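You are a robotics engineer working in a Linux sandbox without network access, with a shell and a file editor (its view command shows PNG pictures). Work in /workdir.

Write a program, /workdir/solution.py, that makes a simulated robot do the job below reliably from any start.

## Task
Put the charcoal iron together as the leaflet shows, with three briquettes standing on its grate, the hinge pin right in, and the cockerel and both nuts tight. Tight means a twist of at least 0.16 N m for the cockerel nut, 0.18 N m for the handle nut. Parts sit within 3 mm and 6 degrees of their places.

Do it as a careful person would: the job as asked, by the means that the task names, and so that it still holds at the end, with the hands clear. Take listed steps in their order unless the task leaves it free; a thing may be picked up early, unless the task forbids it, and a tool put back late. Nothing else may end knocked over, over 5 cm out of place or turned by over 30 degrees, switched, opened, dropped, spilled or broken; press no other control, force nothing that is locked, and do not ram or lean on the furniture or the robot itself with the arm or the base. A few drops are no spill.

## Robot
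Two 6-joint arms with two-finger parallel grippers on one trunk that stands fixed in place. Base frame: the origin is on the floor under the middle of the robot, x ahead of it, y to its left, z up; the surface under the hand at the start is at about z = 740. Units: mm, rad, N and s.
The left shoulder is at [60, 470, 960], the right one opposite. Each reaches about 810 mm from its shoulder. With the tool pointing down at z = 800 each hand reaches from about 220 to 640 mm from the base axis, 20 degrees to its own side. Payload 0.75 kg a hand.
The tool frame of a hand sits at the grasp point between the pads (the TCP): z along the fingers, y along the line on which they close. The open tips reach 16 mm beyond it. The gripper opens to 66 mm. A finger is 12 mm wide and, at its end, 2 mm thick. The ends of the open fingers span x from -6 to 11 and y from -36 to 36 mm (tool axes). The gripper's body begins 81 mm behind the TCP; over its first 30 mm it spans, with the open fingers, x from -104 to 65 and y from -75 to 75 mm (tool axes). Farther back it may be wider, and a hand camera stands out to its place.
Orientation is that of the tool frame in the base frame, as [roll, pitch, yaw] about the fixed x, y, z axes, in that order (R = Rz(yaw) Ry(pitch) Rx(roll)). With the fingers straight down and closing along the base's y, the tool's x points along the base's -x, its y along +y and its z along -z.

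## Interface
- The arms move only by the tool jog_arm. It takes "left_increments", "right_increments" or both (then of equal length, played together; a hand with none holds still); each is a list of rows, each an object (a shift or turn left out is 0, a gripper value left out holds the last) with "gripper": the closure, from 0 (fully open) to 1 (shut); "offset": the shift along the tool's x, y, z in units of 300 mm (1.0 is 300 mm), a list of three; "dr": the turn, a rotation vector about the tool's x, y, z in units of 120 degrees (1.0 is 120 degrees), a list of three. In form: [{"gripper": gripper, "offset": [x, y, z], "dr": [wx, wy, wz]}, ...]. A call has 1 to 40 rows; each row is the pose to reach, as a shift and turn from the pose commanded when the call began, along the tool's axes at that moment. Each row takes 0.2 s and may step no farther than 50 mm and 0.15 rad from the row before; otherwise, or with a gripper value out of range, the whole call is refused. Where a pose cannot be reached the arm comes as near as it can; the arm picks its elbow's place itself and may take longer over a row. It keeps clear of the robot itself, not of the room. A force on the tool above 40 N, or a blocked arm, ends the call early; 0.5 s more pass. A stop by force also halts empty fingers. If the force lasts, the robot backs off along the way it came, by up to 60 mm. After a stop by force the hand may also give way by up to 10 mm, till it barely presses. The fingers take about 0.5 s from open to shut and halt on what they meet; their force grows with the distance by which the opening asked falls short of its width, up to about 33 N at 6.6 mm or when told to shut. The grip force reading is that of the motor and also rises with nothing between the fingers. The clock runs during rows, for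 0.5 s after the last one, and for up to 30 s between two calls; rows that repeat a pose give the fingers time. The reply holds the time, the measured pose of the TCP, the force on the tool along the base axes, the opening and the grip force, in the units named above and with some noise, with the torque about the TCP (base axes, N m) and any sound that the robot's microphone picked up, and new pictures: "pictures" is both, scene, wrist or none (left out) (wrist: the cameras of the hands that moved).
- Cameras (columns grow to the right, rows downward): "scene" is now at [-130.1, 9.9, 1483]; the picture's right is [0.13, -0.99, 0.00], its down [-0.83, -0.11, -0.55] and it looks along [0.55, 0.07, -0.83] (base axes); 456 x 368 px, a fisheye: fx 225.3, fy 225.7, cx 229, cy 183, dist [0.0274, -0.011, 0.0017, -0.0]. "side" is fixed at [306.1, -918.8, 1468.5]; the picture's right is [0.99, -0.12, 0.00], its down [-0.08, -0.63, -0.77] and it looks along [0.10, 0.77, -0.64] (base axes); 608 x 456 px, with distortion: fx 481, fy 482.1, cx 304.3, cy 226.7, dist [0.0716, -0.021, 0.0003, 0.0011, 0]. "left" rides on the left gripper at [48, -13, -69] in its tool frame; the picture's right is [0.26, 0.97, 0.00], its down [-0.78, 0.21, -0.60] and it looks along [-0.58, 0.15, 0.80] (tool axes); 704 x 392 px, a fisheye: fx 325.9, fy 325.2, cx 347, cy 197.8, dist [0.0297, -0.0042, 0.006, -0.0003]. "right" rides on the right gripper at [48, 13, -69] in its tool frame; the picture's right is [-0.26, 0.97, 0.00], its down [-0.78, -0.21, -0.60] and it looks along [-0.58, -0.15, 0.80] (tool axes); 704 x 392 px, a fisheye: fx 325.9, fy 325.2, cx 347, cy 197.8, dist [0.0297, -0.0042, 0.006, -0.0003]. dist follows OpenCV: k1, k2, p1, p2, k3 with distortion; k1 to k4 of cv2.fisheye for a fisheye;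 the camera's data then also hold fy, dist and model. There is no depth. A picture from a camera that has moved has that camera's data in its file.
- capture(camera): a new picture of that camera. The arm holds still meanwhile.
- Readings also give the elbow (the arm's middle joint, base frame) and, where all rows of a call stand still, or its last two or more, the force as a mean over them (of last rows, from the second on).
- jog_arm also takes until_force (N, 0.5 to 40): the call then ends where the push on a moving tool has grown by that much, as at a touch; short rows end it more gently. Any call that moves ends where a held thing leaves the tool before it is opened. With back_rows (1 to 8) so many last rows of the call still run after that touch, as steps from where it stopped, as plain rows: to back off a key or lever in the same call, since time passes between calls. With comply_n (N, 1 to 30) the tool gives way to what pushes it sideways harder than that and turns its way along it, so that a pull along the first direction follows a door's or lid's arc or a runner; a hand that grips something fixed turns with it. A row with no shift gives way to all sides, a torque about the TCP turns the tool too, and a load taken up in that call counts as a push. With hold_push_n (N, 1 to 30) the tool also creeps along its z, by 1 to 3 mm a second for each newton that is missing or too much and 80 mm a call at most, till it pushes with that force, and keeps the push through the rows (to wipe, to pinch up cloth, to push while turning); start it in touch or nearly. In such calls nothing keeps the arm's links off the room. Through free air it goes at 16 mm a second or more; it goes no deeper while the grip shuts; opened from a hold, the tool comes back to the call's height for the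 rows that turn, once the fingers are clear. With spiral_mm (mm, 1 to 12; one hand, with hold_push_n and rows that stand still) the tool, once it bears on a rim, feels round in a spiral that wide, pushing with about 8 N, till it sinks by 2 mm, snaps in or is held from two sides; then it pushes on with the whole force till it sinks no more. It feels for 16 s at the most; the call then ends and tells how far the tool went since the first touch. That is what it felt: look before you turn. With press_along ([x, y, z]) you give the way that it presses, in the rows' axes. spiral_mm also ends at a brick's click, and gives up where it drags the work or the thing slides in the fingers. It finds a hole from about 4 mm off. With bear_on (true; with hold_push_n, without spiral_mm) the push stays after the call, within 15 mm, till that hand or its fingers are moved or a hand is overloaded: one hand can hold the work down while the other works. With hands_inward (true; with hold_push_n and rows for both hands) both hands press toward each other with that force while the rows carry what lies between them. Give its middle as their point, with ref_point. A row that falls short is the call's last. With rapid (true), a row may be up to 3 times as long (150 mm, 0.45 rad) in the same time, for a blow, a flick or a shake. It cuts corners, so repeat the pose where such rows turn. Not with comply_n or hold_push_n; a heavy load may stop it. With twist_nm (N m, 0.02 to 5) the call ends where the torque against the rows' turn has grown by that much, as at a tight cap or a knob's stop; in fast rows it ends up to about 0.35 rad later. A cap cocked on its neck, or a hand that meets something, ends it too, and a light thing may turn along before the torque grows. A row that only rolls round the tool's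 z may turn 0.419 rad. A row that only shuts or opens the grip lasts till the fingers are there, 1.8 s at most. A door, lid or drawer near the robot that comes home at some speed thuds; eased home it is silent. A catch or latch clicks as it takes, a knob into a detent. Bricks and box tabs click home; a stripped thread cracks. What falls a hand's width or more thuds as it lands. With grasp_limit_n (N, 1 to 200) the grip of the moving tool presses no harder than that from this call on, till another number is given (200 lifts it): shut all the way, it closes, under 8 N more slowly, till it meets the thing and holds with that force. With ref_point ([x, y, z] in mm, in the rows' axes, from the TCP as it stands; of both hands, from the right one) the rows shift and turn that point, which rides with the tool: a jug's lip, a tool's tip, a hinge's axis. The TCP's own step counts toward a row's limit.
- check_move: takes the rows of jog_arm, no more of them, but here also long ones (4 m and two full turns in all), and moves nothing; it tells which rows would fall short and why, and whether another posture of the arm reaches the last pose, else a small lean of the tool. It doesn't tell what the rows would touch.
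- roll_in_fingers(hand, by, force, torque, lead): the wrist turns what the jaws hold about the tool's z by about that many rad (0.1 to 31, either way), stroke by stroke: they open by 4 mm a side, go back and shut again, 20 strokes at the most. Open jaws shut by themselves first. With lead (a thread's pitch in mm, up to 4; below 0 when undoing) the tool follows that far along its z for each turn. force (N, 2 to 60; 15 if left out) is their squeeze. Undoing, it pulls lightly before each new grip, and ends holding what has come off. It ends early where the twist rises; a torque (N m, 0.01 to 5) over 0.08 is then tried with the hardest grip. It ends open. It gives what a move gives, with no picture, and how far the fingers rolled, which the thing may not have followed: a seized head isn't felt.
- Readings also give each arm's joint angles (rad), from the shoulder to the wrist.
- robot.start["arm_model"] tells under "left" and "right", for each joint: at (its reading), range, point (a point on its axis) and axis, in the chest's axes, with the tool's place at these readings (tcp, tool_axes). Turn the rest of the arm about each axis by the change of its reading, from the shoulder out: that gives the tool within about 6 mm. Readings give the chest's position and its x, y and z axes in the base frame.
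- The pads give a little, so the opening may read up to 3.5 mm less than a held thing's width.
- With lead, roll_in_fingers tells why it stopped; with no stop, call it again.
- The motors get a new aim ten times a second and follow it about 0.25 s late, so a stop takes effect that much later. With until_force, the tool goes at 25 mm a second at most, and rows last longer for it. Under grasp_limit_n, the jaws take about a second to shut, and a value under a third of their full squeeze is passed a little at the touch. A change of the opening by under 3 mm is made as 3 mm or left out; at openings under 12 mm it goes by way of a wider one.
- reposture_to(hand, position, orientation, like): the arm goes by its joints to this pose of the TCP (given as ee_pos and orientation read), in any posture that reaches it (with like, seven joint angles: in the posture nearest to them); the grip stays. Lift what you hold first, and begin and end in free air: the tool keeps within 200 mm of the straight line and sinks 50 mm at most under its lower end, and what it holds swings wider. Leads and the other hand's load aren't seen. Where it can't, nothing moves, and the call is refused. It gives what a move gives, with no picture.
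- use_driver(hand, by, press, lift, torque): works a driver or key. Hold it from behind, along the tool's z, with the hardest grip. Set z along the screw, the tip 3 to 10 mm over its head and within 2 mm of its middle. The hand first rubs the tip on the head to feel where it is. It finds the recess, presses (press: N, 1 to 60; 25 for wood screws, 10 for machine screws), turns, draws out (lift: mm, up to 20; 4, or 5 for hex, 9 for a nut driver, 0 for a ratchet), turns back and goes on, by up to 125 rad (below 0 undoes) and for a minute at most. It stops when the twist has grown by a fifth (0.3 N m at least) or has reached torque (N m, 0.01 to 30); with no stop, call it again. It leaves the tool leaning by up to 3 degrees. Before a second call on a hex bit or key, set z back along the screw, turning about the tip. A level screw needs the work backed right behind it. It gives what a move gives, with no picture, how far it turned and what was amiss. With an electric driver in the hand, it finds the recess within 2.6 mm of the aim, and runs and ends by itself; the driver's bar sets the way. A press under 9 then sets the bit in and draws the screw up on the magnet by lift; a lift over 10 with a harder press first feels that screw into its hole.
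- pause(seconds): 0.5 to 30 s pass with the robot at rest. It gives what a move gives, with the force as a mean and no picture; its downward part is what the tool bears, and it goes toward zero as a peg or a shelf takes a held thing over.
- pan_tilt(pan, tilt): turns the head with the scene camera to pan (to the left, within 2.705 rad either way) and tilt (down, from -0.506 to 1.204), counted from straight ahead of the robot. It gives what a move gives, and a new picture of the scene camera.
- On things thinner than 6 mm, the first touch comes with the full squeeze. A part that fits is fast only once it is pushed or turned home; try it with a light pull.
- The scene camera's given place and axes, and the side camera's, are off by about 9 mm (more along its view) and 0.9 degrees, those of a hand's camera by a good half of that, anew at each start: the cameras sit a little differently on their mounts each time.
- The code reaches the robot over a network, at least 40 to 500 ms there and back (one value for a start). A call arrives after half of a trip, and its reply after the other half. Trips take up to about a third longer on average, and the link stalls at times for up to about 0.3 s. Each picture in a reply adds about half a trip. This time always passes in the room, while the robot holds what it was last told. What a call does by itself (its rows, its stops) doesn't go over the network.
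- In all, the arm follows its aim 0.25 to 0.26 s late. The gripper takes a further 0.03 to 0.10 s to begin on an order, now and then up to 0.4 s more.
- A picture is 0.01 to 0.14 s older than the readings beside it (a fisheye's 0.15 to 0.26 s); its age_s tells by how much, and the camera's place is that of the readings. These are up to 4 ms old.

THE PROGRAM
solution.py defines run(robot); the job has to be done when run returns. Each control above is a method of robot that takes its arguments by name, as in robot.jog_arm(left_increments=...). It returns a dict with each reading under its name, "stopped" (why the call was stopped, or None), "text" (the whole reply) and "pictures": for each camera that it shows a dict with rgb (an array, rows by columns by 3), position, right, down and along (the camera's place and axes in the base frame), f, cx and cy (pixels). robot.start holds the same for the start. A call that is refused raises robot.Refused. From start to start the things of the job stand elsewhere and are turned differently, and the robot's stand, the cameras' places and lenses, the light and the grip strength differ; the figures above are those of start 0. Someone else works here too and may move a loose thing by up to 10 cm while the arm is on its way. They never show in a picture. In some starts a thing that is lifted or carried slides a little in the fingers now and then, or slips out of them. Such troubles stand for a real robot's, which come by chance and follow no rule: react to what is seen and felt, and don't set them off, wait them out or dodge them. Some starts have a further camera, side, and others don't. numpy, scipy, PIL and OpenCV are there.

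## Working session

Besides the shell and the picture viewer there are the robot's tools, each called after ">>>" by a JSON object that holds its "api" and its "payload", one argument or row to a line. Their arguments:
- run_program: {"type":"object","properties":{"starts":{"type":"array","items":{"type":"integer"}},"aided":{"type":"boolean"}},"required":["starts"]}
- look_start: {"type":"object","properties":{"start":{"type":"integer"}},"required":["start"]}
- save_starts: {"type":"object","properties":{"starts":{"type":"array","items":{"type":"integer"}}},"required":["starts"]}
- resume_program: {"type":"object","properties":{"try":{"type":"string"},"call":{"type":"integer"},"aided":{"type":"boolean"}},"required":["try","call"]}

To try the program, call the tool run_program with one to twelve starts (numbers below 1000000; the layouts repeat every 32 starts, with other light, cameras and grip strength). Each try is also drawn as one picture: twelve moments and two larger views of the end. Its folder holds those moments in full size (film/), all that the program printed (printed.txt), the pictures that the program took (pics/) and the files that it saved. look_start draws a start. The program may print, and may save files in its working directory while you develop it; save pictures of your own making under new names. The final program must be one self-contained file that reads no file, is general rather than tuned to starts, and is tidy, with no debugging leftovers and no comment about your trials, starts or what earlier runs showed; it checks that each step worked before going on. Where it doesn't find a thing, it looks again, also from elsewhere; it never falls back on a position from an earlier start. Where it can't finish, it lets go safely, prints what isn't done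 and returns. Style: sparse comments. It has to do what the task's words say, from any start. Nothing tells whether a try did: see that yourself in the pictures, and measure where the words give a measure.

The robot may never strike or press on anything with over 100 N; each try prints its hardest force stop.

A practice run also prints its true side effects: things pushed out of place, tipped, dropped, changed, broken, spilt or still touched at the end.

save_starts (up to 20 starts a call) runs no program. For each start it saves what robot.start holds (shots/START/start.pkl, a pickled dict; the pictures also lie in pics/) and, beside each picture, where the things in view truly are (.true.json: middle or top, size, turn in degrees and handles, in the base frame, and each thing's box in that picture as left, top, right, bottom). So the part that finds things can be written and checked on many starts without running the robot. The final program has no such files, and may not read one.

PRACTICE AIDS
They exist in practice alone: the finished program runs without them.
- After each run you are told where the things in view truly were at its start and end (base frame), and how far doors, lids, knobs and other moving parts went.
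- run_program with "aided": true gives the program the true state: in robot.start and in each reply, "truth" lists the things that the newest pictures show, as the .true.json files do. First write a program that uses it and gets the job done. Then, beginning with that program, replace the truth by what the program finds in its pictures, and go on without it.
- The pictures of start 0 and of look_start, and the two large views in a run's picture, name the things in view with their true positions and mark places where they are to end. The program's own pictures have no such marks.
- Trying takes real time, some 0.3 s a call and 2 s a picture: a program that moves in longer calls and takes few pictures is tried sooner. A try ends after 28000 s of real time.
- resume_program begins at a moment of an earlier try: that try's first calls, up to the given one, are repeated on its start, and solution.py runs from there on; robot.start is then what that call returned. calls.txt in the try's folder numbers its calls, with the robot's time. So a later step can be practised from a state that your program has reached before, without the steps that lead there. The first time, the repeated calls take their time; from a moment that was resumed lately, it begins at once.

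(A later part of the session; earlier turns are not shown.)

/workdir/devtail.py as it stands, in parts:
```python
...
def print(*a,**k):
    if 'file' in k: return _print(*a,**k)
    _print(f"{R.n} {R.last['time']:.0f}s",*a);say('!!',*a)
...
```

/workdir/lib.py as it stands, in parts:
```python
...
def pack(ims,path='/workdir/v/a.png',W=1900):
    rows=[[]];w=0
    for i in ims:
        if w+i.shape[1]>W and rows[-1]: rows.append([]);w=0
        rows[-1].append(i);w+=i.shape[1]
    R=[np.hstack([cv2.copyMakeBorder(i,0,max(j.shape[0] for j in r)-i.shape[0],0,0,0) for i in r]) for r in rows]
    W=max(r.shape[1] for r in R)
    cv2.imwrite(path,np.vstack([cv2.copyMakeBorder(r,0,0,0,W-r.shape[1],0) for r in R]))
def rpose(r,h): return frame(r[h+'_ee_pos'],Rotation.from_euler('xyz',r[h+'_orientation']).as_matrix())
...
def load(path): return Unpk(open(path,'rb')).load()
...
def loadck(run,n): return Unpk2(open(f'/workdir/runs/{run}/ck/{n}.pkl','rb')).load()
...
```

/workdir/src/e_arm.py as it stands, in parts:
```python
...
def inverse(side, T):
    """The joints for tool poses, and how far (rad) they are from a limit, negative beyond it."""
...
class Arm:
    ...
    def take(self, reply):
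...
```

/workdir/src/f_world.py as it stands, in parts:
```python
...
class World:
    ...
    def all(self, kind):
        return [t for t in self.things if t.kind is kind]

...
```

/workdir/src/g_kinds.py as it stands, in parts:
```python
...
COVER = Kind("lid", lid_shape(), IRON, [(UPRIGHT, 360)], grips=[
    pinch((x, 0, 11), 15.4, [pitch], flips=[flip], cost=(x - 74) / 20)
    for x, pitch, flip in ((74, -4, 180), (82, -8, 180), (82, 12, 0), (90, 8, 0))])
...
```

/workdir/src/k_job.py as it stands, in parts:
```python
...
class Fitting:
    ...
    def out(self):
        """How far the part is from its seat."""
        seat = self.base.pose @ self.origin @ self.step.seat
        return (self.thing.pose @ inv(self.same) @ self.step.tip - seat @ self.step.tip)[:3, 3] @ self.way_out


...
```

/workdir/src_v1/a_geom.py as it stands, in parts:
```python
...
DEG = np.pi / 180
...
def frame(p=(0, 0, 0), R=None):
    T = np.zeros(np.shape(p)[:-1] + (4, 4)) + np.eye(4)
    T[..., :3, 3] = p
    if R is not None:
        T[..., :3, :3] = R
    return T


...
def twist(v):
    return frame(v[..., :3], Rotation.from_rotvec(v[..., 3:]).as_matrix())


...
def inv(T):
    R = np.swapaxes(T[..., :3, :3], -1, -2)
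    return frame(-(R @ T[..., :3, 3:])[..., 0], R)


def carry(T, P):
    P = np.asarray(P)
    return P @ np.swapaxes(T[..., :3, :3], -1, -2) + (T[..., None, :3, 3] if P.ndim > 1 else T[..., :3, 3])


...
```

>>> {"api": "run_program", "payload": {
  "starts": [2,18,12,1]
}}

```text
start 2: the program ran to its end; ended at 596 s after 195 calls; force stops 0; side effects: none; picture: runs/016_start2/film.png
truly, at the start (base frame, mm): charcoal iron body middle [581.0, 37.0, 787.0], turned -94.0 degrees; air shutter middle [636.0, -179.0, 746.0], turned -141.0 degrees; fire grate middle [516.0, 346.0, 768.0], turned -91.0 degrees; charcoal briquette middle [616.0, 406.0, 762.0], turned 49.0 degrees; charcoal briquette middle [704.0, 298.0, 762.0], turned 111.0 degrees; charcoal briquette middle [634.0, 246.0, 762.0], turned -69.0 degrees; iron lid middle [337.0, 276.0, 792.0], turned -86.0 degrees; hinge pin middle [431.0, -370.0, 756.0], turned -90.0 degrees; heat shield middle [532.0, -285.0, 759.0], turned -90.0 degrees; wooden handle middle [380.0, -42.0, 752.0], turned 166.0 degrees; short sleeve middle [360.0, -133.0, 750.0], turned -131.0 degrees; long sleeve middle [487.0, 10.0, 759.0], turned -136.0 degrees; short sleeve middle [469.0, -316.0, 758.0], turned -159.0 degrees; long sleeve middle [628.0, -375.0, 759.0], turned 137.0 degrees; cockerel nut middle [282.0, -377.0, 749.0], turned -43.0 degrees; handle nut middle [537.0, -403.0, 747.0], turned -168.0 degrees
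truly, at the end (base frame, mm): charcoal iron body middle [333.0, -19.0, 787.0], turned 87.0 degrees; air shutter middle [327.0, -125.0, 779.0], turned 87.0 degrees; fire grate middle [333.0, -34.0, 780.0], turned 87.0 degrees; charcoal briquette middle [616.0, 406.0, 762.0], turned 49.0 degrees; charcoal briquette middle [704.0, 298.0, 762.0], turned 111.0 degrees; charcoal briquette middle [634.0, 246.0, 762.0], turned -69.0 degrees; iron lid middle [337.0, 276.0, 792.0], turned -86.0 degrees; hinge pin middle [431.0, -370.0, 756.0], turned -90.0 degrees; heat shield middle [532.0, -285.0, 759.0], turned -90.0 degrees; wooden handle middle [496.0, -511.0, 752.0], turned -180.0 degrees; short sleeve middle [284.0, -211.0, 750.0], turned 125.0 degrees; long sleeve middle [437.0, 208.0, 759.0], turned -68.0 degrees; short sleeve middle [469.0, -316.0, 758.0], turned -159.0 degrees; long sleeve middle [628.0, -375.0, 759.0], turned 137.0 degrees; cockerel nut middle [282.0, -377.0, 749.0], turned -43.0 degrees; handle nut middle [537.0, -403.0, 747.0], turned -168.0 degrees
  File "solution.py", line 2033, in f
    s.n+=1;r=getattr(s.robot,name)(**kw);s.keep(name,kw,r);return r
             ~~~~~~~~~~~~~~~~~~~~~^^^^^^
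    return self._answer()
           ~~~~~~~~~~~~^^
Refused: row 15 steps farther than a row can; nothing moved

fitted 2 calls 195 t 595.6 cpu 77

start 18: the program ran to its end; ended at 890 s after 375 calls; force stops 0; side effects: ci lid is still touched; picture: runs/016_start18/film.png
truly, at the start (base frame, mm): charcoal iron body middle [465.0, -89.0, 787.0], turned 143.0 degrees; air shutter middle [395.0, -275.0, 754.0], turned -74.0 degrees; fire grate middle [471.0, 208.0, 768.0], turned -90.0 degrees; charcoal briquette middle [590.0, 337.0, 762.0], turned 25.0 degrees; charcoal briquette middle [672.0, 141.0, 762.0], turned -62.0 degrees; charcoal briquette middle [623.0, 72.0, 762.0], turned 22.0 degrees; iron lid middle [342.0, 212.0, 792.0], turned -88.0 degrees; hinge pin middle [431.0, -470.0, 756.0], turned -90.0 degrees; heat shield middle [569.0, -364.0, 759.0], turned -102.0 degrees; wooden handle middle [292.0, -53.0, 752.0], turned 98.0 degrees; short sleeve middle [536.0, -240.0, 750.0], turned 153.0 degrees; long sleeve middle [266.0, -248.0, 759.0], turned -112.0 degrees; short sleeve middle [609.0, -250.0, 750.0], turned -23.0 degrees; long sleeve middle [281.0, -367.0, 759.0], turned -60.0 degrees; cockerel nut middle [389.0, -539.0, 753.0], turned 39.0 degrees; handle nut middle [459.0, -568.0, 747.0], turned 115.0 degrees
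truly, at the end (base frame, mm): charcoal iron body middle [334.0, -19.0, 787.0], turned 86.0 degrees; air shutter middle [327.0, -125.0, 779.0], turned 86.0 degrees; fire grate middle [332.0, -33.0, 780.0], turned 86.0 degrees; charcoal briquette middle [330.0, -82.0, 783.0], turned 86.0 degrees; charcoal briquette middle [334.0, -35.0, 783.0], turned -94.0 degrees; charcoal briquette middle [337.0, 11.0, 783.0], turned 26.0 degrees; iron lid middle [334.0, -18.0, 904.0], turned 86.0 degrees; hinge pin middle [431.0, -470.0, 756.0], turned -90.0 degrees; heat shield middle [569.0, -364.0, 759.0], turned -102.0 degrees; wooden handle middle [427.0, 421.0, 752.0], turned -30.0 degrees; short sleeve middle [536.0, -240.0, 750.0], turned 153.0 degrees; long sleeve middle [266.0, -248.0, 759.0], turned -112.0 degrees; short sleeve middle [609.0, -250.0, 750.0], turned -23.0 degrees; long sleeve middle [281.0, -367.0, 759.0], turned -60.0 degrees; cockerel nut middle [389.0, -539.0, 753.0], turned 39.0 degrees; handle nut middle [459.0, -568.0, 747.0], turned 115.0 degrees
363 863s Trouble: the fingers did not get round the lid
371 881s Trouble: the iron is not where it was
372 883s Trouble: the iron is not where it was
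373 886s Trouble: the iron is not where it was
374 888s Trouble: the iron is not where it was
375 890s Trouble: the iron is not where it was
", line 1989, in advance
    self.insert(Fitting(step, thing, chain[1].same, *self.base(step)))
    ~~~~~~~~~~~^^^^^^^^^^^^^^^^^^^^^^^^^^^^^^^^^^^^^^^^^^^^^^^^^^^^^^^
  File "solution.py", line 1899, in insert
    self.approach(fit)
    ~~~~~~~~~~~~~^^^^^
  File "solution.py", line 1866, in approach
    raise Trouble("the iron is not where it was")
<run_path>.Trouble: the iron is not where it was

fitted 5 calls 375 t 890.2 cpu 90

start 12: the program ran to its end; ended at 1315 s after 471 calls; force stops 0; side effects: ci lid is still touched; picture: runs/016_start12/film.png
truly, at the start (base frame, mm): charcoal iron body middle [523.0, 26.0, 787.0], turned 62.0 degrees; air shutter middle [471.0, -469.0, 746.0], turned -91.0 degrees; fire grate middle [556.0, 311.0, 768.0], turned -82.0 degrees; charcoal briquette middle [730.0, 468.0, 762.0], turned -163.0 degrees; charcoal briquette middle [672.0, 374.0, 762.0], turned 100.0 degrees; charcoal briquette middle [663.0, 202.0, 762.0], turned -174.0 degrees; iron lid middle [381.0, 356.0, 792.0], turned -96.0 degrees; hinge pin middle [481.0, -370.0, 756.0], turned -90.0 degrees; heat shield middle [637.0, -243.0, 759.0], turned -70.0 degrees; wooden handle middle [322.0, 16.0, 752.0], turned -85.0 degrees; short sleeve middle [323.0, -332.0, 750.0], turned -128.0 degrees; long sleeve middle [362.0, -100.0, 759.0], turned 33.0 degrees; short sleeve middle [384.0, 24.0, 750.0], turned -23.0 degrees; long sleeve middle [322.0, -186.0, 759.0], turned 101.0 degrees; cockerel nut middle [354.0, -419.0, 752.0], turned 77.0 degrees; handle nut middle [551.0, -541.0, 747.0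], turned 82.0 degrees
truly, at the end (base frame, mm): charcoal iron body middle [353.0, -38.0, 787.0], turned 91.0 degrees; air shutter middle [355.0, -145.0, 779.0], turned 91.0 degrees; fire grate middle [354.0, -53.0, 780.0], turned 91.0 degrees; charcoal briquette middle [354.0, -102.0, 783.0], turned 91.0 degrees; charcoal briquette middle [353.0, -54.0, 783.0], turned -149.0 degrees; charcoal briquette middle [353.0, -5.0, 783.0], turned 151.0 degrees; iron lid middle [350.0, -39.0, 902.0], turned 91.0 degrees; hinge pin middle [481.0, -370.0, 756.0], turned -90.0 degrees; heat shield middle [637.0, -243.0, 759.0], turned -70.0 degrees; wooden handle middle [430.0, 211.0, 752.0], turned 30.0 degrees; short sleeve middle [323.0, -332.0, 750.0], turned -128.0 degrees; long sleeve middle [370.0, -508.0, 759.0], turned -133.0 degrees; short sleeve middle [341.0, 210.0, 750.0], turned 143.0 degrees; long sleeve middle [322.0, -186.0, 759.0], turned 101.0 degrees; cockerel nut middle [354.0, -419.0, 752.0], turned 77.0 degrees; handle nut middle [551.0, -541.0, 747.0], turned 82.0 degrees
251 764s Trouble: the right arm was halted: stopped in row 4 (right hand): the held thing left the tool; the commanded pose is now the measured one
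458 1277s Trouble: the fingers did not get round the lid
468 1306s Trouble: the iron is not where it was
469 1309s Trouble: the iron is not where it was
470 1311s Trouble: the iron is not where it was
471 1314s Trouble: the iron is not where it was
", line 1989, in advance
    self.insert(Fitting(step, thing, chain[1].same, *self.base(step)))
    ~~~~~~~~~~~^^^^^^^^^^^^^^^^^^^^^^^^^^^^^^^^^^^^^^^^^^^^^^^^^^^^^^^
  File "solution.py", line 1899, in insert
    self.approach(fit)
    ~~~~~~~~~~~~~^^^^^
  File "solution.py", line 1866, in approach
    raise Trouble("the iron is not where it was")
<run_path>.Trouble: the iron is not where it was

fitted 5 calls 471 t 1314.1 cpu 119

start 1: the program ran to its end; ended at 931 s after 359 calls; force stops 0; side effects: ci lid is still touched; picture: runs/016_start1/film.png
truly, at the start (base frame, mm): charcoal iron body middle [499.0, 74.0, 787.0], turned 87.0 degrees; air shutter middle [546.0, -100.0, 746.0], turned -170.0 degrees; fire grate middle [478.0, 315.0, 768.0], turned -79.0 degrees; charcoal briquette middle [708.0, 392.0, 762.0], turned 78.0 degrees; charcoal briquette middle [611.0, 335.0, 762.0], turned -27.0 degrees; charcoal briquette middle [629.0, 267.0, 762.0], turned -24.0 degrees; iron lid middle [337.0, 234.0, 792.0], turned -89.0 degrees; hinge pin middle [445.0, -376.0, 756.0], turned -88.0 degrees; heat shield middle [563.0, -293.0, 759.0], turned -101.0 degrees; wooden handle middle [337.0, -48.0, 752.0], turned -140.0 degrees; short sleeve middle [488.0, -102.0, 750.0], turned 144.0 degrees; long sleeve middle [281.0, -149.0, 759.0], turned 130.0 degrees; short sleeve middle [287.0, -404.0, 750.0], turned 143.0 degrees; long sleeve middle [379.0, -246.0, 767.0], turned -101.0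 degrees; cockerel nut middle [289.0, -256.0, 749.0], turned 35.0 degrees; handle nut middle [407.0, -484.0, 747.0], turned 113.0 degrees
truly, at the end (base frame, mm): charcoal iron body middle [351.0, -36.0, 787.0], turned 80.0 degrees; air shutter middle [334.0, -141.0, 779.0], turned 80.0 degrees; fire grate middle [349.0, -50.0, 780.0], turned 80.0 degrees; charcoal briquette middle [341.0, -100.0, 783.0], turned 20.0 degrees; charcoal briquette middle [347.0, -52.0, 783.0], turned 20.0 degrees; charcoal briquette middle [357.0, -6.0, 783.0], turned -100.0 degrees; iron lid middle [348.0, -33.0, 900.0], turned 81.0 degrees; hinge pin middle [445.0, -376.0, 756.0], turned -88.0 degrees; heat shield middle [563.0, -293.0, 759.0], turned -101.0 degrees; wooden handle middle [549.0, -445.0, 752.0], turned -150.0 degrees; short sleeve middle [488.0, -102.0, 750.0], turned 144.0 degrees; long sleeve middle [338.0, -509.0, 759.0], turned 52.0 degrees; short sleeve middle [287.0, -404.0, 750.0], turned 143.0 degrees; long sleeve middle [379.0, -246.0, 767.0], turned -101.0 degrees; cockerel nut middle [289.0, -256.0, 749.0], turned 35.0 degrees; handle nut middle [407.0, -484.0, 747.0], turned 113.0 degrees
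288 778s Trouble: the fingers did not get round the briquette
347 902s Trouble: the fingers did not get round the lid
356 924s Trouble: the iron is not where it was
357 927s Trouble: the iron is not where it was
358 929s Trouble: the iron is not where it was
359 931s Trouble: the iron is not where it was
", line 1989, in advance
    self.insert(Fitting(step, thing, chain[1].same, *self.base(step)))
    ~~~~~~~~~~~^^^^^^^^^^^^^^^^^^^^^^^^^^^^^^^^^^^^^^^^^^^^^^^^^^^^^^^
  File "solution.py", line 1899, in insert
    self.approach(fit)
    ~~~~~~~~~~~~~^^^^^
  File "solution.py", line 1866, in approach
    raise Trouble("the iron is not where it was")
<run_path>.Trouble: the iron is not where it was

fitted 5 calls 359 t 931.0 cpu 111
```

```bash
cd /workdir; grep -v "look\|CK\|slide" runs/016_start18/trace.txt | awk '$1>120' | cut -c1-150 | head -75; awk '$1>=355' runs/016_start18/trace.txt | cut -c1-170 | head -24
```

```text
121 352s bear l gap51.5 F[-4. 10.  1.] 0.1 [ 0.   0.8 -3.6]
124 358s seated grate[335. -33. 780.] [-0.9  0.8  0.5] [ 0.4  0.4 -0.3] score0.43 n1387 share0.81
124 358s plan briquette[626.  70. 762.] l45@[626.  70.] l45@[490. 180.] l0@[490. 180.] l0@[339.  13.]
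129 371s reached l gap42.6 F[-7.  5.  4.] [ 0.5  1.5 -0.4]
130 373s close l gap32.3 F[-7.  7.  3.] w32.9
131 375s plan briquette[624.  71. 805.] l45@[624.  71.] l45@[490. 180.] l0@[490. 180.] l0@[339.  13.]
138 397s bear l gap32.3 F[0. 0. 5.] -0.9 [-1.3  0.9 -2.6]
141 401s plan briquette[491. 179. 762.] l0@[491. 179.] l0@[339.  13.]
147 417s reached l gap42.9 F[-7.  4.  1.] [ 0.1  0.7 -0.3]
148 418s close l gap32.0 F[0. 1. 2.] w32.9
149 421s plan briquette[488. 181. 809.] l1@[488. 181.] l0@[339.  13.]
153 432s approach l gap32.0 F[-4.  4.  1.] [ 0.8 -0.6  2.2]
160 443s bear l gap32.0 F[-4.  6.  4.] -1.1 [-1.1  1.1 -2.4]
163 449s seated briquette[339.  12. 782.] [-0.4 -0.8 -1.4] [ 0.4 -0.6  0.2] score0.50 n271 share0.82
163 449s plan briquette[675. 140. 762.] l45@[675. 140.] l45@[550. 150.] l0@[550. 150.] l0@[335. -35.]
169 463s reached l gap43.2 F[-7.  2.  3.] [0.6 0.2 0.6]
170 464s close l gap32.3 F[-8.  4.  2.] w32.9
171 467s plan briquette[674. 139. 811.] l44@[674. 139.] l45@[520. 210.] l0@[520. 210.] l0@[335. -35.]
179 491s bear l gap32.3 F[-6.  5.  5.] -0.8 [-0.9  0.7 -2.7]
182 496s plan briquette[520. 209. 762.] l0@[520. 209.] l0@[335. -35.]
188 512s reached l gap43.2 F[-6.  4.  2.] [-0.3 -0.1 -0.5]
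189 513s close l gap32.0 F[-6.  4.  2.] w32.9
190 516s plan briquette[518. 209. 813.] l0@[518. 209.] l0@[490. 240.] l0@[490. 240.] l0@[335. -35.]
195 524s bear l gap32.0 F[-4.  1. 10.] 0.1 [-0.8  0.4 -3.6]
198 529s plan briquette[491. 239. 762.] l0@[491. 239.] l0@[335. -35.]
203 539s reached l gap42.6 F[-4.  2.  3.] [-0.2 -0.2  0.2]
204 540s close l gap32.0 F[-4.  3.  3.] w32.9
205 542s plan briquette[491. 239. 816.] l0@[491. 239.] l0@[335. -35.]
210 555s approach l gap32.0 F[-7. 12. -1.] [-0.3 -0.6  1.7]
218 567s bear l gap32.0 F[-1.  2.  8.] -1.3 [-1.1  0.  -4.7]
221 573s seated briquette[335. -35. 783.] [-0.2 -0.5 -0.2] [-0.1  0.3 -0.1] score0.36 n259 share0.81
221 573s plan briquette[594. 337. 762.] l15@[594. 337.] l15@[490.   0.] r15@[490.   0.] r15@[ 340. -210.] r0@[ 340. -210.] r0@[331. -82.]
228 594s reached l gap42.6 F[-7.  1.  3.] [ 1.1 -0.   1.2]
229 596s close l gap32.3 F[-6.  1.  2.] w32.9
230 598s plan briquette[593. 337. 816.] l15@[593. 337.] l15@[490.   0.] r15@[490.   0.] r15@[ 340. -210.] r0@[ 340. -210.] r0@[331. -82.]
235 610s bear l gap32.3 F[-9.  9.  2.] -0.6 [-0.6  0.1 -2.9]
238 615s plan briquette[491.  -1. 762.] r15@[491.  -1.] r15@[ 340. -210.] r0@[ 340. -210.] r0@[331. -82.]
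246 638s reached r gap42.9 F[ 5.  4. -3.] [-0.5 -0.3  1.1]
247 640s close r gap32.3 F[ 2.  1. -1.] w32.9
248 642s plan briquette[492.  -0. 817.] r15@[492.  -0.] r15@[ 340. -210.] r0@[ 340. -210.] r0@[331. -82.]
255 660s bear r gap32.3 F[-7. -7. 10.] -0.1 [-0.3  0.6 -3.4]
258 665s plan briquette[ 340. -211.  762.] r0@[ 340. -211.] r0@[332. -82.]
263 675s reached r gap43.2 F[2. 0. 3.] [-0.9 -0.5 -0.7]
264 676s close r gap32.3 F[0. 0. 4.] w32.9
265 679s plan briquette[ 340. -212.  815.] r0@[ 340. -212.] r0@[ 340. -210.] r0@[ 340. -210.] r0@[332. -83.]
270 687s bear r gap32.3 F[-3. -4. 13.] -1.3 [ 0.1  0.1 -2.2]
273 693s plan briquette[ 340. -211.  762.] r0@[ 340. -211.] r0@[332. -83.]
278 702s reached r gap43.2 F[1. 2. 2.] [-0.6  0.1  0.1]
279 703s close r gap32.3 F[1. 1. 5.] w32.9
280 706s plan briquette[ 340. -212.  816.] r0@[ 340. -212.] r0@[ 340. -210.] r0@[ 340. -210.] r0@[332. -83.]
285 714s bear r gap32.3 F[-3. -2. 14.] -0.2 [ 0.  -0.6 -3.3]
288 719s plan briquette[ 340. -209.  762.] r0@[ 340. -209.] r0@[332. -83.]
293 728s reached r gap42.9 F[2. 1. 3.] [-0.8  0.9  0.2]
294 729s close r gap32.3 F[-1. -2.  3.] w32.9
295 732s plan briquette[ 341. -208.  816.] r0@[ 341. -208.] r0@[ 340. -210.] r0@[ 340. -210.] r0@[332. -83.]
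300 740s bear r gap32.3 F[-1. -2. 12.] -0.3 [-0.6 -0.  -3.2]
303 745s plan briquette[ 341. -210.  762.] r0@[ 341. -210.] r0@[332. -83.]
308 754s reached r gap43.2 F[-4. -5.  2.] [-0.8 -0.5 -0.5]
309 756s close r gap32.3 F[-2. -3.  1.] w32.9
310 758s plan briquette[ 340. -210.  817.] r0@[ 340. -210.] r0@[ 340. -210.] r0@[ 340. -210.] r0@[332. -83.]
315 766s bear r gap32.3 F[-7. -6. 11.] -0.5 [-0.3 -0.6 -3. ]
318 771s plan briquette[ 340. -210.  762.] r0@[ 340. -210.] r0@[332. -83.]
323 780s reached r gap43.2 F[0. 0. 3.] [ 0.5 -0.1 -0.1]
324 782s close r gap32.3 F[0. 1. 5.] w32.9
325 784s plan briquette[ 342. -209.  816.] r0@[ 342. -209.] r0@[ 340. -210.] r0@[ 340. -210.] r0@[331. -83.]
330 793s bear r gap32.3 F[-2. -2. 13.] -0.3 [ 0.2  0.  -3.2]
333 798s plan briquette[ 339. -210.  762.] r0@[ 339. -210.] r0@[331. -83.]
338 808s reached r gap43.2 F[-4. -3.  2.] [ 0.2 -0.6 -0.6]
339 809s close r gap32.3 F[-3. -4.  0.] w32.9
340 812s plan briquette[ 339. -211.  817.] r0@[ 339. -211.] r0@[331. -83.]
345 826s approach r gap32.3 F[1. 1. 3.] [-0.3  0.   0.2]
352 837s bear r gap32.3 F[1. 0. 9.] -1.2 [-0.4 -0.7 -2.3]
355 843s seated briquette[332. -83. 782.] [-0.1 -0.4 -1.2] [-0.3  0.1 -0.1] score0.57 n263 share0.79
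355 843s plan lid[340. 270. 791.] l12@[340. 270.] l12@[337. -18.]
362 861s reached l gap26.1 F[-7.  7. 25.] [-6.3  3.8 -8.1]
355 843s look r briquette:0.57[-0.1 -0.5 -1.4][-0.4  0.3 -0.2]
355 843s seated briquette[332. -83. 782.] [-0.1 -0.4 -1.2] [-0.3  0.1 -0.1] score0.57 n263 share0.79
355 843s == CK 5 cpu88
355 843s plan lid[340. 270. 791.] l12@[340. 270.] l12@[337. -18.]
358 854s look l lid:0.84[ 0.3  1.5 -1.4][ 0.3 -0.4 -0. ]
359 857s look l lid:0.77[-0.  -0.3 -0.7][ 0.1 -0.3  0.1]
360 858s look l lid:0.73[-0.  -0.2 -0.2][ 0.2 -0.2  0. ]
362 861s reached l gap26.1 F[-7.  7. 25.] [-6.3  3.8 -8.1]
363 863s !! Trouble: the fingers did not get round the lid
363 863s == CK 5 cpu88
363 863s plan lid[340. 269. 791.] l8@[340. 269.] l8@[337. -18.]
364 865s look l lid:0.83[-2.9 -2.1 -0.4][ 0.2 -0.1 -0.8]
365 868s look l lid:0.67[ 0.   0.2 -1. ][ 0.1 -0.8 -0.1]
366 869s look l lid:0.70[ 0.   0.1 -0. ][ 0.  -0.1 -0. ]
368 872s reached l gap25.1 F[-8.  7. 16.] [-0.7  0.  -2.9]
369 873s close l gap17.8 F[-7.  7. 17.] w15.4
370 876s look l lid:0.65[-0.5  1.2 -0.5][ 1.1 -0.  -0.5]
370 876s == CK 5 cpu89
370 876s plan lid[341. 268. 839.] l8@[341. 268.] l8@[337. -18.]
371 881s look l body:- lid:0.50[ 0.2 -0.1 -0. ][-0.1  0.   0. ]
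371 881s !! Trouble: the iron is not where it was
371 881s == CK 5 cpu89
371 881s plan lid[334. -16. 900.] l7@[334. -16.] l8@[337. -18.]
372 883s look l body:- lid:0.49[ 0.3 -0.1  0. ][-0.1  0.1  0. ]
```

```bash
cd /workdir; for s in 2 12 1; do echo == $s; grep "felt\|seated\|!!\|approach" runs/016_start$s/trace.txt | cut -c1-140 | head -22; done; awk '$1>=238 && $1<=256' runs/016_start12/trace.txt | cut -c1-170
```

```text
== 2
157 511s approach r gap17.0 F[-4. -4.  4.] [-0.4  0.9  0.5]
166 525s seated shutter[ 324. -123.  776.] [ 0.1 -0.2 -3.7] [0.8 0.4 0.2] score0.69 n203 share0.56
181 569s approach l gap51.6 F[-1.  4. -1.] [-1.1 -0.5  0.1]
193 589s seated grate[330. -33. 780.] [-0.7 -1.2  0.1] [-0.4  0.2 -0.3] score0.46 n1358 share0.68
== 12
145 486s approach r gap17.1 F[-3. -4.  4.] [-0.7  1.2 -0.6]
154 502s seated shutter[ 354. -147.  776.] [ 0.1  0.1 -3.6] [ 0.7 -0.   0.5] score0.65 n198 share0.55
169 550s approach l gap51.8 F[ 0. -2. -0.] [-0.8  0.8 -3.7]
171 558s felt l gap51.8 F[  6. -14.  -6.] 55.5 [-0.7 -0.6  3.1] -3.1
174 567s felt l gap51.8 F[  8. -17.  -5.] 38.3 [-1.  -0.4  2.8] -2.8
184 586s seated grate[354. -55. 780.] [-1.2 -1.  -0.1] [ 0.   0.2 -0.1] score0.43 n1601 share0.90
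211 658s approach l gap32.2 F[ 1. -1.  2.] [-0.5 -1.1  0.9]
221 678s seated briquette[353.  -8. 783.] [ 0.5 -0.3 -1. ] [-0.1  0.4 -0.1] score0.44 n303 share0.79
251 764s !! Trouble: the right arm was halted: stopped in row 4 (right hand): the held thing left the tool; the commanded pose is now the me
304 916s approach r gap32.2 F[1. 1. 2.] [-0.6  0.3 -0.3]
314 935s seated briquette[354. -56. 783.] [ 0.5 -0.4 -0.8] [0.2 0.1 0.1] score0.50 n321 share1.00
440 1235s approach r gap32.2 F[0. 2. 2.] [-0.3 -0.3 -0.1]
450 1254s seated briquette[ 354. -104.  782.] [ 0.3 -0.3 -1.2] [-0.2 -0.2 -0. ] score0.60 n253 share0.77
458 1277s !! Trouble: the fingers did not get round the lid
468 1306s !! Trouble: the iron is not where it was
469 1309s !! Trouble: the iron is not where it was
470 1311s !! Trouble: the iron is not where it was
471 1314s !! Trouble: the iron is not where it was
    self.approach(fit)
  File "solution.py", line 1866, in approach
== 1
145 459s approach r gap17.1 F[-4. -4.  4.] [-0.3  1.1 -0.8]
154 472s seated shutter[ 339. -142.  776.] [ 0.2  0.1 -3.7] [ 0.5 -0.3  0.2] score0.70 n188 share0.52
169 516s approach l gap51.8 F[ 0. -2. -1.] [-1.2 -0.1 -0.5]
181 535s seated grate[357. -53. 780.] [-0.4 -0.7  0.3] [ 0.   0.2 -0.4] score0.42 n1457 share0.82
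195 572s approach l gap32.2 F[-1.  2.  3.] [ 0.   0.  -0.7]
206 589s seated briquette[364.  -8. 784.] [-0.4 -0.2  0.4] [-0.3  0.5 -0.1] score0.39 n268 share0.76
253 700s approach r gap32.2 F[ 0. -2.  2.] [1.1 0.5 1.7]
263 716s seated briquette[355. -54. 782.] [ 0.4  1.  -1.6] [0.1 0.  0. ] score0.51 n306 share1.00
288 778s !! Trouble: the fingers did not get round the briquette
330 867s approach r gap32.2 F[-2. -2.  2.] [0.4 0.1 1.5]
340 883s seated briquette[ 347. -102.  782.] [ 0.2 -0.5 -1.1] [0.1 0.1 0.1] score0.53 n306 share1.00
347 902s !! Trouble: the fingers did not get round the lid
356 924s !! Trouble: the iron is not where it was
357 927s !! Trouble: the iron is not where it was
358 929s !! Trouble: the iron is not where it was
359 931s !! Trouble: the iron is not where it was
    self.approach(fit)
  File "solution.py", line 1866, in approach
238 729s bear l gap32.2 F[ 4. -5.  6.] -1.0 [-2.9  2.  -5. ]
241 734s look l briquette:0.86[-2.7 -1.6 -1. ][-1.2  0.2  0.1]
241 734s == CK 3 cpu98
241 734s plan briquette[522. -31. 762.] r15@[522. -31.] r15@[353. -56.]
244 748s look r briquette:0.84[ 1.   1.3 -1.5][0.6 0.5 0. ]
245 750s look r briquette:0.85[-0.4  0.4 -0.6][ 0.5  0.1 -0.3]
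246 753s look r briquette:0.84[-0.1  0.3 -0.3][ 0.1 -0.  -0.2]
248 756s reached r gap43.0 F[-2. -2.  3.] [0.8 0.7 2.1]
249 758s close r gap32.2 F[5. 4. 4.] w32.9
250 761s look r briquette:0.75[-0.6  1.4 -0.2][ 0.6  0.3 -0.2]
250 761s == CK 3 cpu99
250 761s plan briquette[522. -31. 814.] r15@[522. -31.] r14@[ 580. -330.] r0@[ 580. -330.] r0@[353. -56.]
251 764s !! Trouble: the right arm was halted: stopped in row 4 (right hand): the held thing left the tool; the commanded pose is now the measured one
251 764s lost briquette[542. -65. 809.]
252 766s == CK 3 cpu99
255 776s identify missing []
255 776s plan briquette[476. -55. 756.] r0@[476. -55.] r0@[ 460. -510.] r45@[ 460. -510.] r45@[ 580. -330.] r0@[ 580. -330.] r0@[353. -56.]
```

```bash
cd /workdir; awk '$1>=163 && $1<=176' runs/016_start12/trace.txt | cut -c1-170; python3 - <<'E'
import cv2,numpy as np
from lib import pack
ims=[cv2.imread(f'runs/{r}/dbg/{n:04d}.jpg') for r,n in (('016_start18',360),('016_start18',371),('016_start12',154),('016_start12',168))]
pack([cv2.resize(i,None,fx=.88,fy=.88,interpolation=cv2.INTER_AREA) for i in ims])
E
```

```text
163 528s look l grate:0.54[ 0.2  0.5 -0.3][ 0.3 -0.2 -0.1]
163 528s == CK 1 cpu90
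163 528s plan grate[554. 309. 815.] l16@[554. 309.] l15@[353. -55.]
166 543s look l body:0.82[1.4 0.  0.9][-0.   0.1 -0.1] grate:0.43[-0. -0. -0.][-0.3 -0.1  0. ]
167 545s look l body:0.85[ 0.1 -0.1  0.3][-0.  -0.1  0. ] grate:0.48[ 0.   0.1 -0.2][-0.  -0.1  0. ]
168 548s look l body:0.84[-0.2  0.1  0.1][ 0.  0. -0.] grate:0.46[-0.   0.  -0.1][-0.  -0.1  0. ]
169 550s approach l gap51.8 F[ 0. -2. -0.] [-0.8  0.8 -3.7]
170 552s slide l gap51.8 F[ 0. -0.  2.] 55.5 [-0.8  1.5 -4.5] 4.5
171 558s felt l gap51.8 F[  6. -14.  -6.] 55.5 [-0.7 -0.6  3.1] -3.1
172 560s slide l gap51.8 F[-2.  2. -2.] 46.9 [-1.8 -0.5  0.4] -0.4
173 562s slide l gap51.8 F[-0. -2.  0.] 38.3 [-1.5  1.2 -3.7] 3.7
174 567s felt l gap51.8 F[  8. -17.  -5.] 38.3 [-1.  -0.4  2.8] -2.8
175 569s slide l gap51.8 F[-1.  4. -1.] 29.8 [-0.7  0.4 -1.9] 1.9
176 571s slide l gap51.8 F[-2.  6. -2.] 21.2 [-0.5  0.6 -1.4] 1.4
```

View /workdir/v/a.png

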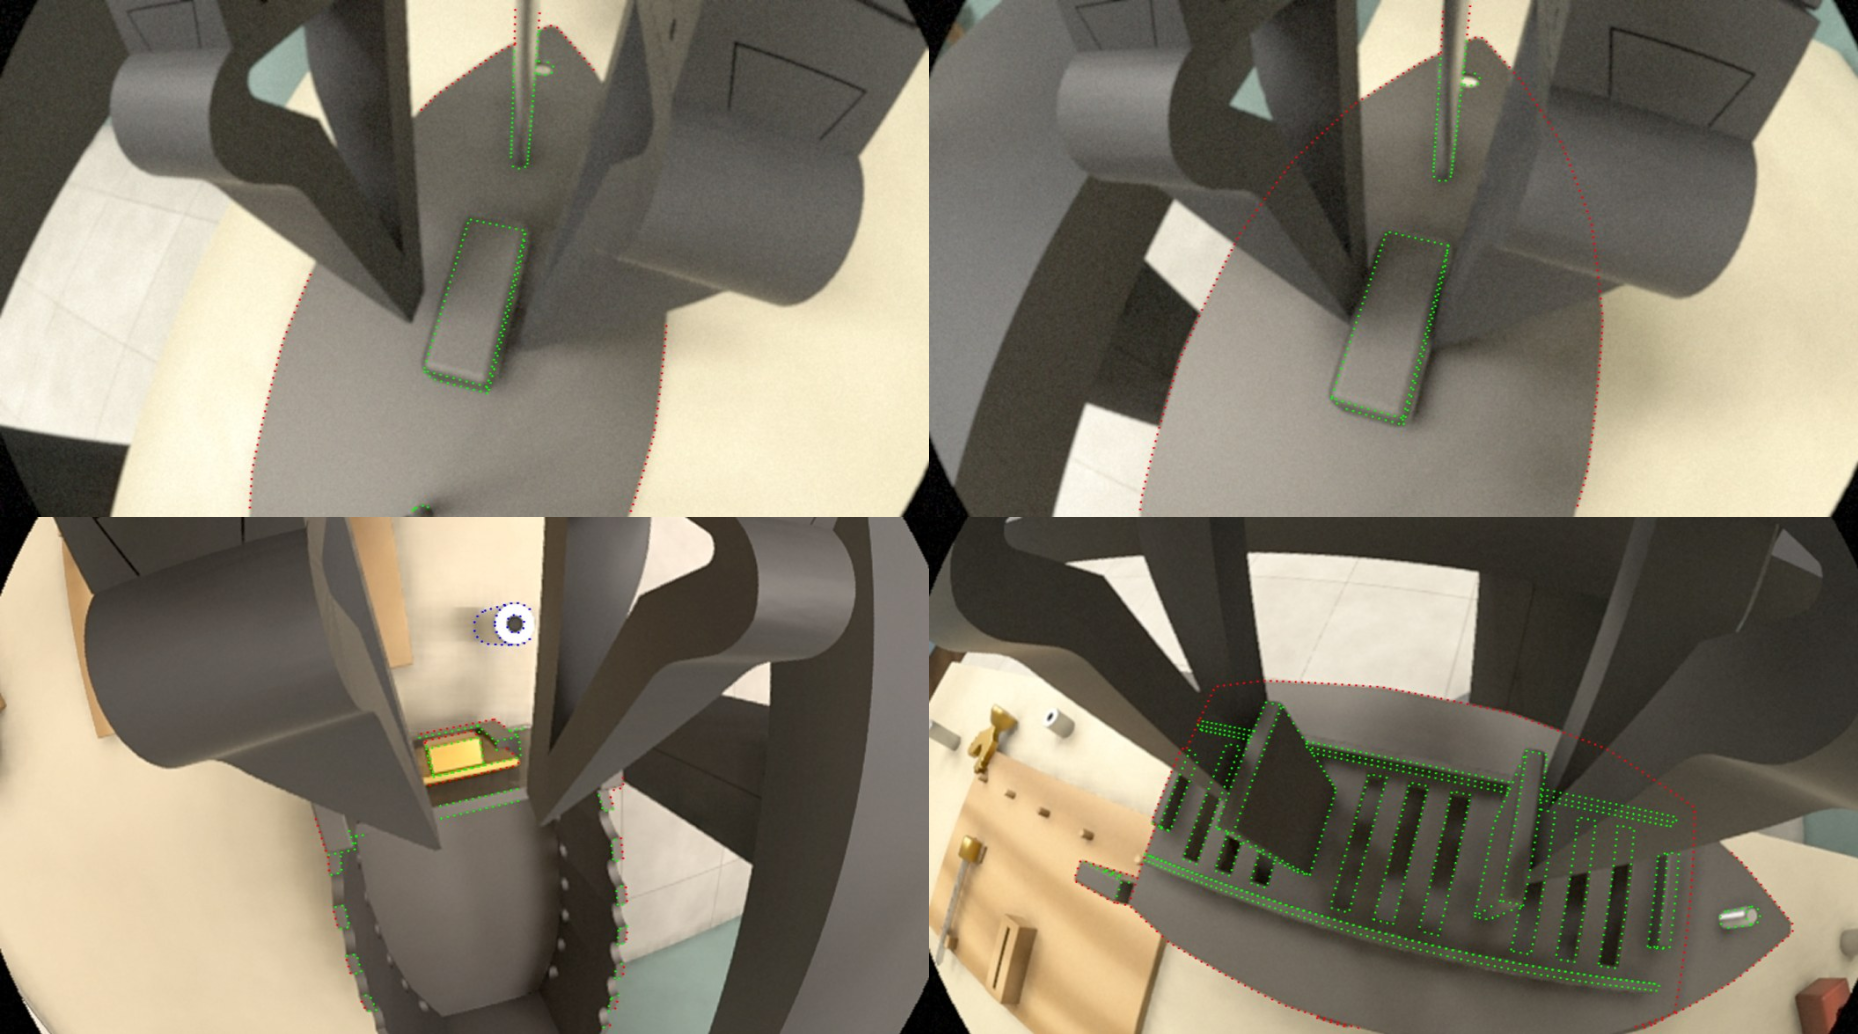

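```bash
cd /workdir; cat t14.py; cat > t16.py <<'E'
from lib import *
def cmds(L,h):
    side=1 if h=='right' else -1;C=None;out=[]
    for l in L:
        r=l['reply'];k=l['kw']
        if l['name']=='reposture_to' and k['hand']==h: C=frame(k['position'],Rotation.from_euler('xyz',k['orientation']).as_matrix())
        elif h+'_increments' in k and C is not None:
            rows=k[h+'_increments'];P=[C]+[C@twist(np.r_[np.array(x.get('offset',[0,0,0]))*300,np.array(x.get('dr',[0,0,0]))*120*DEG]) for x in rows];C=P[-1]
            if r['stopped']: C=None;continue
            out.append((l['n'],len(rows),inverse(side,np.array(P))[0],inverse(side,rpose(r,h))[0],r['time']))
    return out
if __name__=='__main__':
    L=pickle.load(open(f'runs/{sys.argv[1]}/log.pkl','rb'));prev=None
    for n,k,A,q,t in cmds(L,sys.argv[2]):
        if int(sys.argv[3])<=n<=int(sys.argv[4]): print(n,k,'dcmd',((A[-1]-A[0])/DEG)[:3].round(2),'dq',((q-prev)/DEG)[:3].round(2),'q-cmd',((q-A[-1])/DEG)[[0,1,2,4]].round(2),'last',((A[-1]-A[max(len(A)-6,0)])/DEG)[1:3].round(2))
        prev=q
E
python3 t16.py 016_start12 left 158 183
```

```text
exec(open('/workdir/lib.py').read())
def joints_log(run):
    L=pickle.load(open(f'runs/{run}/log.pkl','rb'));out={'left':[],'right':[]};cmd={}
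    for l in L[1:]:
        r=l['reply']
        for h,s in(('left',-1),('right',1)):
            if l['name']=='reposture_to' and l['kw']['hand']==h:
                cmd[h]=frame(l['kw']['position'],Rotation.from_euler('xyz',l['kw']['orientation']).as_matrix())
                out[h].append(dict(n=l['n'],t=r['time'],aims=inverse(s,cmd[h])[0][None],q=inverse(s,rpose(r,h))[0],gap=r[h+'_finger_gap'],F=r[h+'_wrist_force'],rep=1))
            rows=l['kw'].get(h+'_increments')
            if rows and h in cmd:
                T=cmd[h]@twist(np.array([np.r_[np.array(x.get('offset',[0]*3))*300,np.array(x.get('dr',[0]*3))*120*DEG] for x in rows]))
                cmd[h]=T[-1]
                if r['stopped'] or 'out of reach' in r['text']: del cmd[h];continue
                out[h].append(dict(n=l['n'],t=r['time'],aims=inverse(s,T)[0],q=inverse(s,rpose(r,h))[0],gap=r[h+'_finger_gap'],F=r[h+'_wrist_force'],rep=0))
    return out
if __name__=='__main__':
    J=joints_log(sys.argv[1])[sys.argv[2]];a,b=int(sys.argv[3]),int(sys.argv[4]);prev=None
    for j in J:
        if a<=j['n']<=b and prev: print(j['n'],len(j['aims']),'daim',(j['aims'][-1]-prev['aims'][-1])/DEG,'dq',(j['q']-prev['q'])/DEG,'err',(j['q']-j['aims'][-1])/DEG)
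        prev=j
158 7 dcmd [ 0.78 -6.49 24.86] dq [ 0.79 -4.7  24.11] q-cmd [-0.18  2.36 -0.01  0.1 ] last [-0.55  8.33]
159 4 dcmd [0.09 2.15 1.02] dq [0.07 0.15 1.27] q-cmd [-0.2   0.36  0.24  0.05] last [2.15 1.02]
160 4 dcmd [0.06 0.73 0.47] dq [0.02 0.63 0.65] q-cmd [-0.24  0.26  0.43 -0.07] last [0.73 0.47]
161 3 dcmd [ 0.02  0.47 -0.73] dq [ 0.12  0.85 -0.64] q-cmd [-0.14  0.64  0.52  0.06] last [ 0.47 -0.73]
162 1 dcmd [0. 0. 0.] dq [ 0.02 -0.05  0.11] q-cmd [-0.12  0.59  0.62 -0.07] last [0. 0.]
163 9 dcmd [-0.29 -5.58 -2.96] dq [-0.01 -3.18 -2.94] q-cmd [ 0.16  2.99  0.65 -0.08] last [-1.13 -1.37]
164 22 dcmd [ 21.08   2.82 -21.63] dq [ 21.08   1.9  -23.57] q-cmd [ 0.15  2.07 -1.28  1.1 ] last [ 0.25 -0.46]
165 22 dcmd [29.9   0.74 -1.28] dq [29.61  0.17  0.  ] q-cmd [-0.14  1.51  0.    0.63] last [0.01 0.  ]
166 6 dcmd [ 0.   -0.95 14.24] dq [-0.01 -0.75 14.58] q-cmd [-0.15  1.71  0.34  0.08] last [1.78 8.05]
167 5 dcmd [-0.47 -3.08  1.85] dq [-0.03 -2.06  1.81] q-cmd [0.29 2.73 0.3  0.27] last [-3.08  1.85]
168 4 dcmd [-0.12  1.89  1.12] dq [-0.26 -0.14  1.52] q-cmd [0.15 0.7  0.71 0.01] last [1.89 1.12]
169 4 dcmd [0.33 0.51 0.52] dq [ 0.05  0.69 -0.1 ] q-cmd [-0.14  0.87  0.09  0.36] last [0.51 0.52]
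170 4 dcmd [-0.    0.25  0.85] dq [-0.    0.35  0.5 ] q-cmd [-0.14  0.97 -0.26  0.56] last [0.25 0.85]
171 23 dcmd [-0.29 -1.53  0.  ] dq [0.01 0.6  0.29] q-cmd [0.16 3.1  0.02 0.33] last [-2.1   1.82]
172 5 dcmd [0.   1.9  0.93] dq [-0.08 -0.01  1.19] q-cmd [0.08 1.19 0.28 0.16] last [1.9  0.93]
173 5 dcmd [0.29 0.43 0.82] dq [0.03 0.05 0.78] q-cmd [-0.18  0.81  0.23  0.13] last [0.43 0.82]
174 23 dcmd [-0.29 -1.53  0.  ] dq [ 0.03  0.8  -0.34] q-cmd [ 0.14  3.14 -0.11  0.37] last [-2.07  1.76]
175 5 dcmd [0.29 2.01 0.72] dq [0.04 0.27 0.22] q-cmd [-0.1   1.39 -0.6   0.97] last [2.01 0.72]
176 5 dcmd [-0.    0.53  0.62] dq [-0.03  0.05  1.67] q-cmd [-0.13  0.91  0.44  0.06] last [0.53 0.62]
177 5 dcmd [0.   0.58 0.53] dq [-0.04  0.36  0.67] q-cmd [-0.17  0.69  0.59 -0.13] last [0.58 0.53]
178 5 dcmd [-0.    0.63  0.44] dq [-0.02  0.81  0.17] q-cmd [-0.19  0.87  0.32  0.15] last [0.63 0.44]
179 4 dcmd [-0.    0.39  0.21] dq [0.04 0.34 0.3 ] q-cmd [-0.15  0.82  0.41  0.05] last [0.39 0.21]
180 3 dcmd [-0.   0.2  0.1] dq [0.   0.16 0.01] q-cmd [-0.14  0.77  0.32  0.18] last [0.2 0.1]
181 3 dcmd [-0.    0.2   0.09] dq [ 0.1   0.09 -0.1 ] q-cmd [-0.04  0.66  0.13  0.55] last [0.2  0.09]
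182 3 dcmd [-0.29 -1.91 -0.88] dq [-0.01  0.04 -0.35] q-cmd [0.24 2.61 0.66 0.22] last [-1.91 -0.88]
183 1 dcmd [0. 0. 0.] dq [-0.06 -0.07 -0.51] q-cmd [0.18 2.54 0.15 0.32] last [0. 0.]
```

```bash
cd /workdir; python3 - <<'E'
from lib import *
for run,ck,n in (('016_start18',363,362),('016_start18',363,368),('016_start12',458,457),('016_start1',347,346)):
    w=loadck(run,ck);L=pickle.load(open(f'runs/{run}/log.pkl','rb'));a=w.arms[0];a.take(L[n]['reply']);lid=w.all(COVER)[0]
    T=inv(a.pose)@lid.pose
    print(run,n,'stud tops in tool',carry(T,[(30,0,102.3),(140,0,102.3)]).round(1).tolist(),'lump',carry(T,[(82,0,11)]).round(1),a.gap,a.force)
E
grep -n "reached" runs/016_start1/trace.txt | tail -4; grep "reached\|close" runs/016_start12/trace.txt | tail -4; grep -B8 -A3 "close l gap1[3-8]" runs/013_start2/trace.txt | cut -c1-150 | head -30
```

```text
016_start18 362 stud tops in tool [[68.8, 4.5, -60.6], [-38.5, 4.7, -84.9]] lump [[-2.1  6.4 17. ]] 26.1 [-6.8  6.6 25.2]
016_start18 368 stud tops in tool [[73.8, -0.0, -68.8], [-35.0, 1.4, -85.0]] lump [[ 9.   3.5 13.8]] 25.1 [-8.   6.7 16.3]
016_start12 457 stud tops in tool [[72.9, -3.5, -62.4], [-34.8, -1.9, -84.8]] lump [[ 3.4 -3.6 16.4]] 25.5 [-4.7  1.9 23.5]
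016_start1 346 stud tops in tool [[73.0, -3.8, -62.7], [-34.8, -2.7, -84.6]] lump [[ 3.8 -3.8 16.4]] 25.5 [-10.    8.4  21.4]
235:309 825s reached r gap43.4 F[-3. -0.  2.] [ 0.8 -0.   1.8]
248:324 854s reached r gap43.0 F[-3. -2.  2.] [0.9 0.7 0.9]
270:346 900s reached l gap25.5 F[-10.   8.  21.] [-3.8  1.7 -6.2]
277:352 911s reached l gap24.5 F[-0.  2. 14.] [-1.2  1.1 -2.6]
434 1217s close r gap32.2 F[ 2. -1.  5.] w32.9
457 1275s reached l gap25.5 F[-5.  2. 24.] [-3.4  1.7 -6.3]
463 1288s reached l gap24.8 F[-4.  1. 15.] [-1.3  1.2 -2.5]
464 1290s close l gap17.8 F[-1. -1. 15.] w15.4
38 171s identify missing []
38 171s == CK 0 cpu27
38 171s drags [577.  43.]-94 l[ -9. -38.]n16->[434. 112.]-27c1 l[77. 51.]n15->[330.  56.]70c2 r[35. 49.]n4->[301.  14.]84c2
38 171s plan lid[331. 277. 791.] l4@[331. 277.] l4@[340. 330.]
41 194s look l lid:0.80[ 0.9 -0.5  0.7][-0. -0.  0.]
42 197s look l lid:0.80[0.4 0.2 0.5][ 0.1  0.2 -0.1]
43 199s look l lid:0.78[-0.2 -0.  -0.1][0.1 0.1 0. ]
44 201s home l gap24.8 F[-2.  2.  2.] [ 0.3  0.2 -0. ]
45 202s close l gap17.8 F[-2.  2.  8.] w15.4
46 204s look l lid:0.74[0.2 0.  0.3][ 0.2  0.2 -0.1]
46 204s plan lid[330. 277. 844.] l4@[330. 277.] l4@[340. 330.]
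47 208s look l lid:0.75[-0.4 -0.2 -0.2][ 0.1 -0.2  0.1]
```

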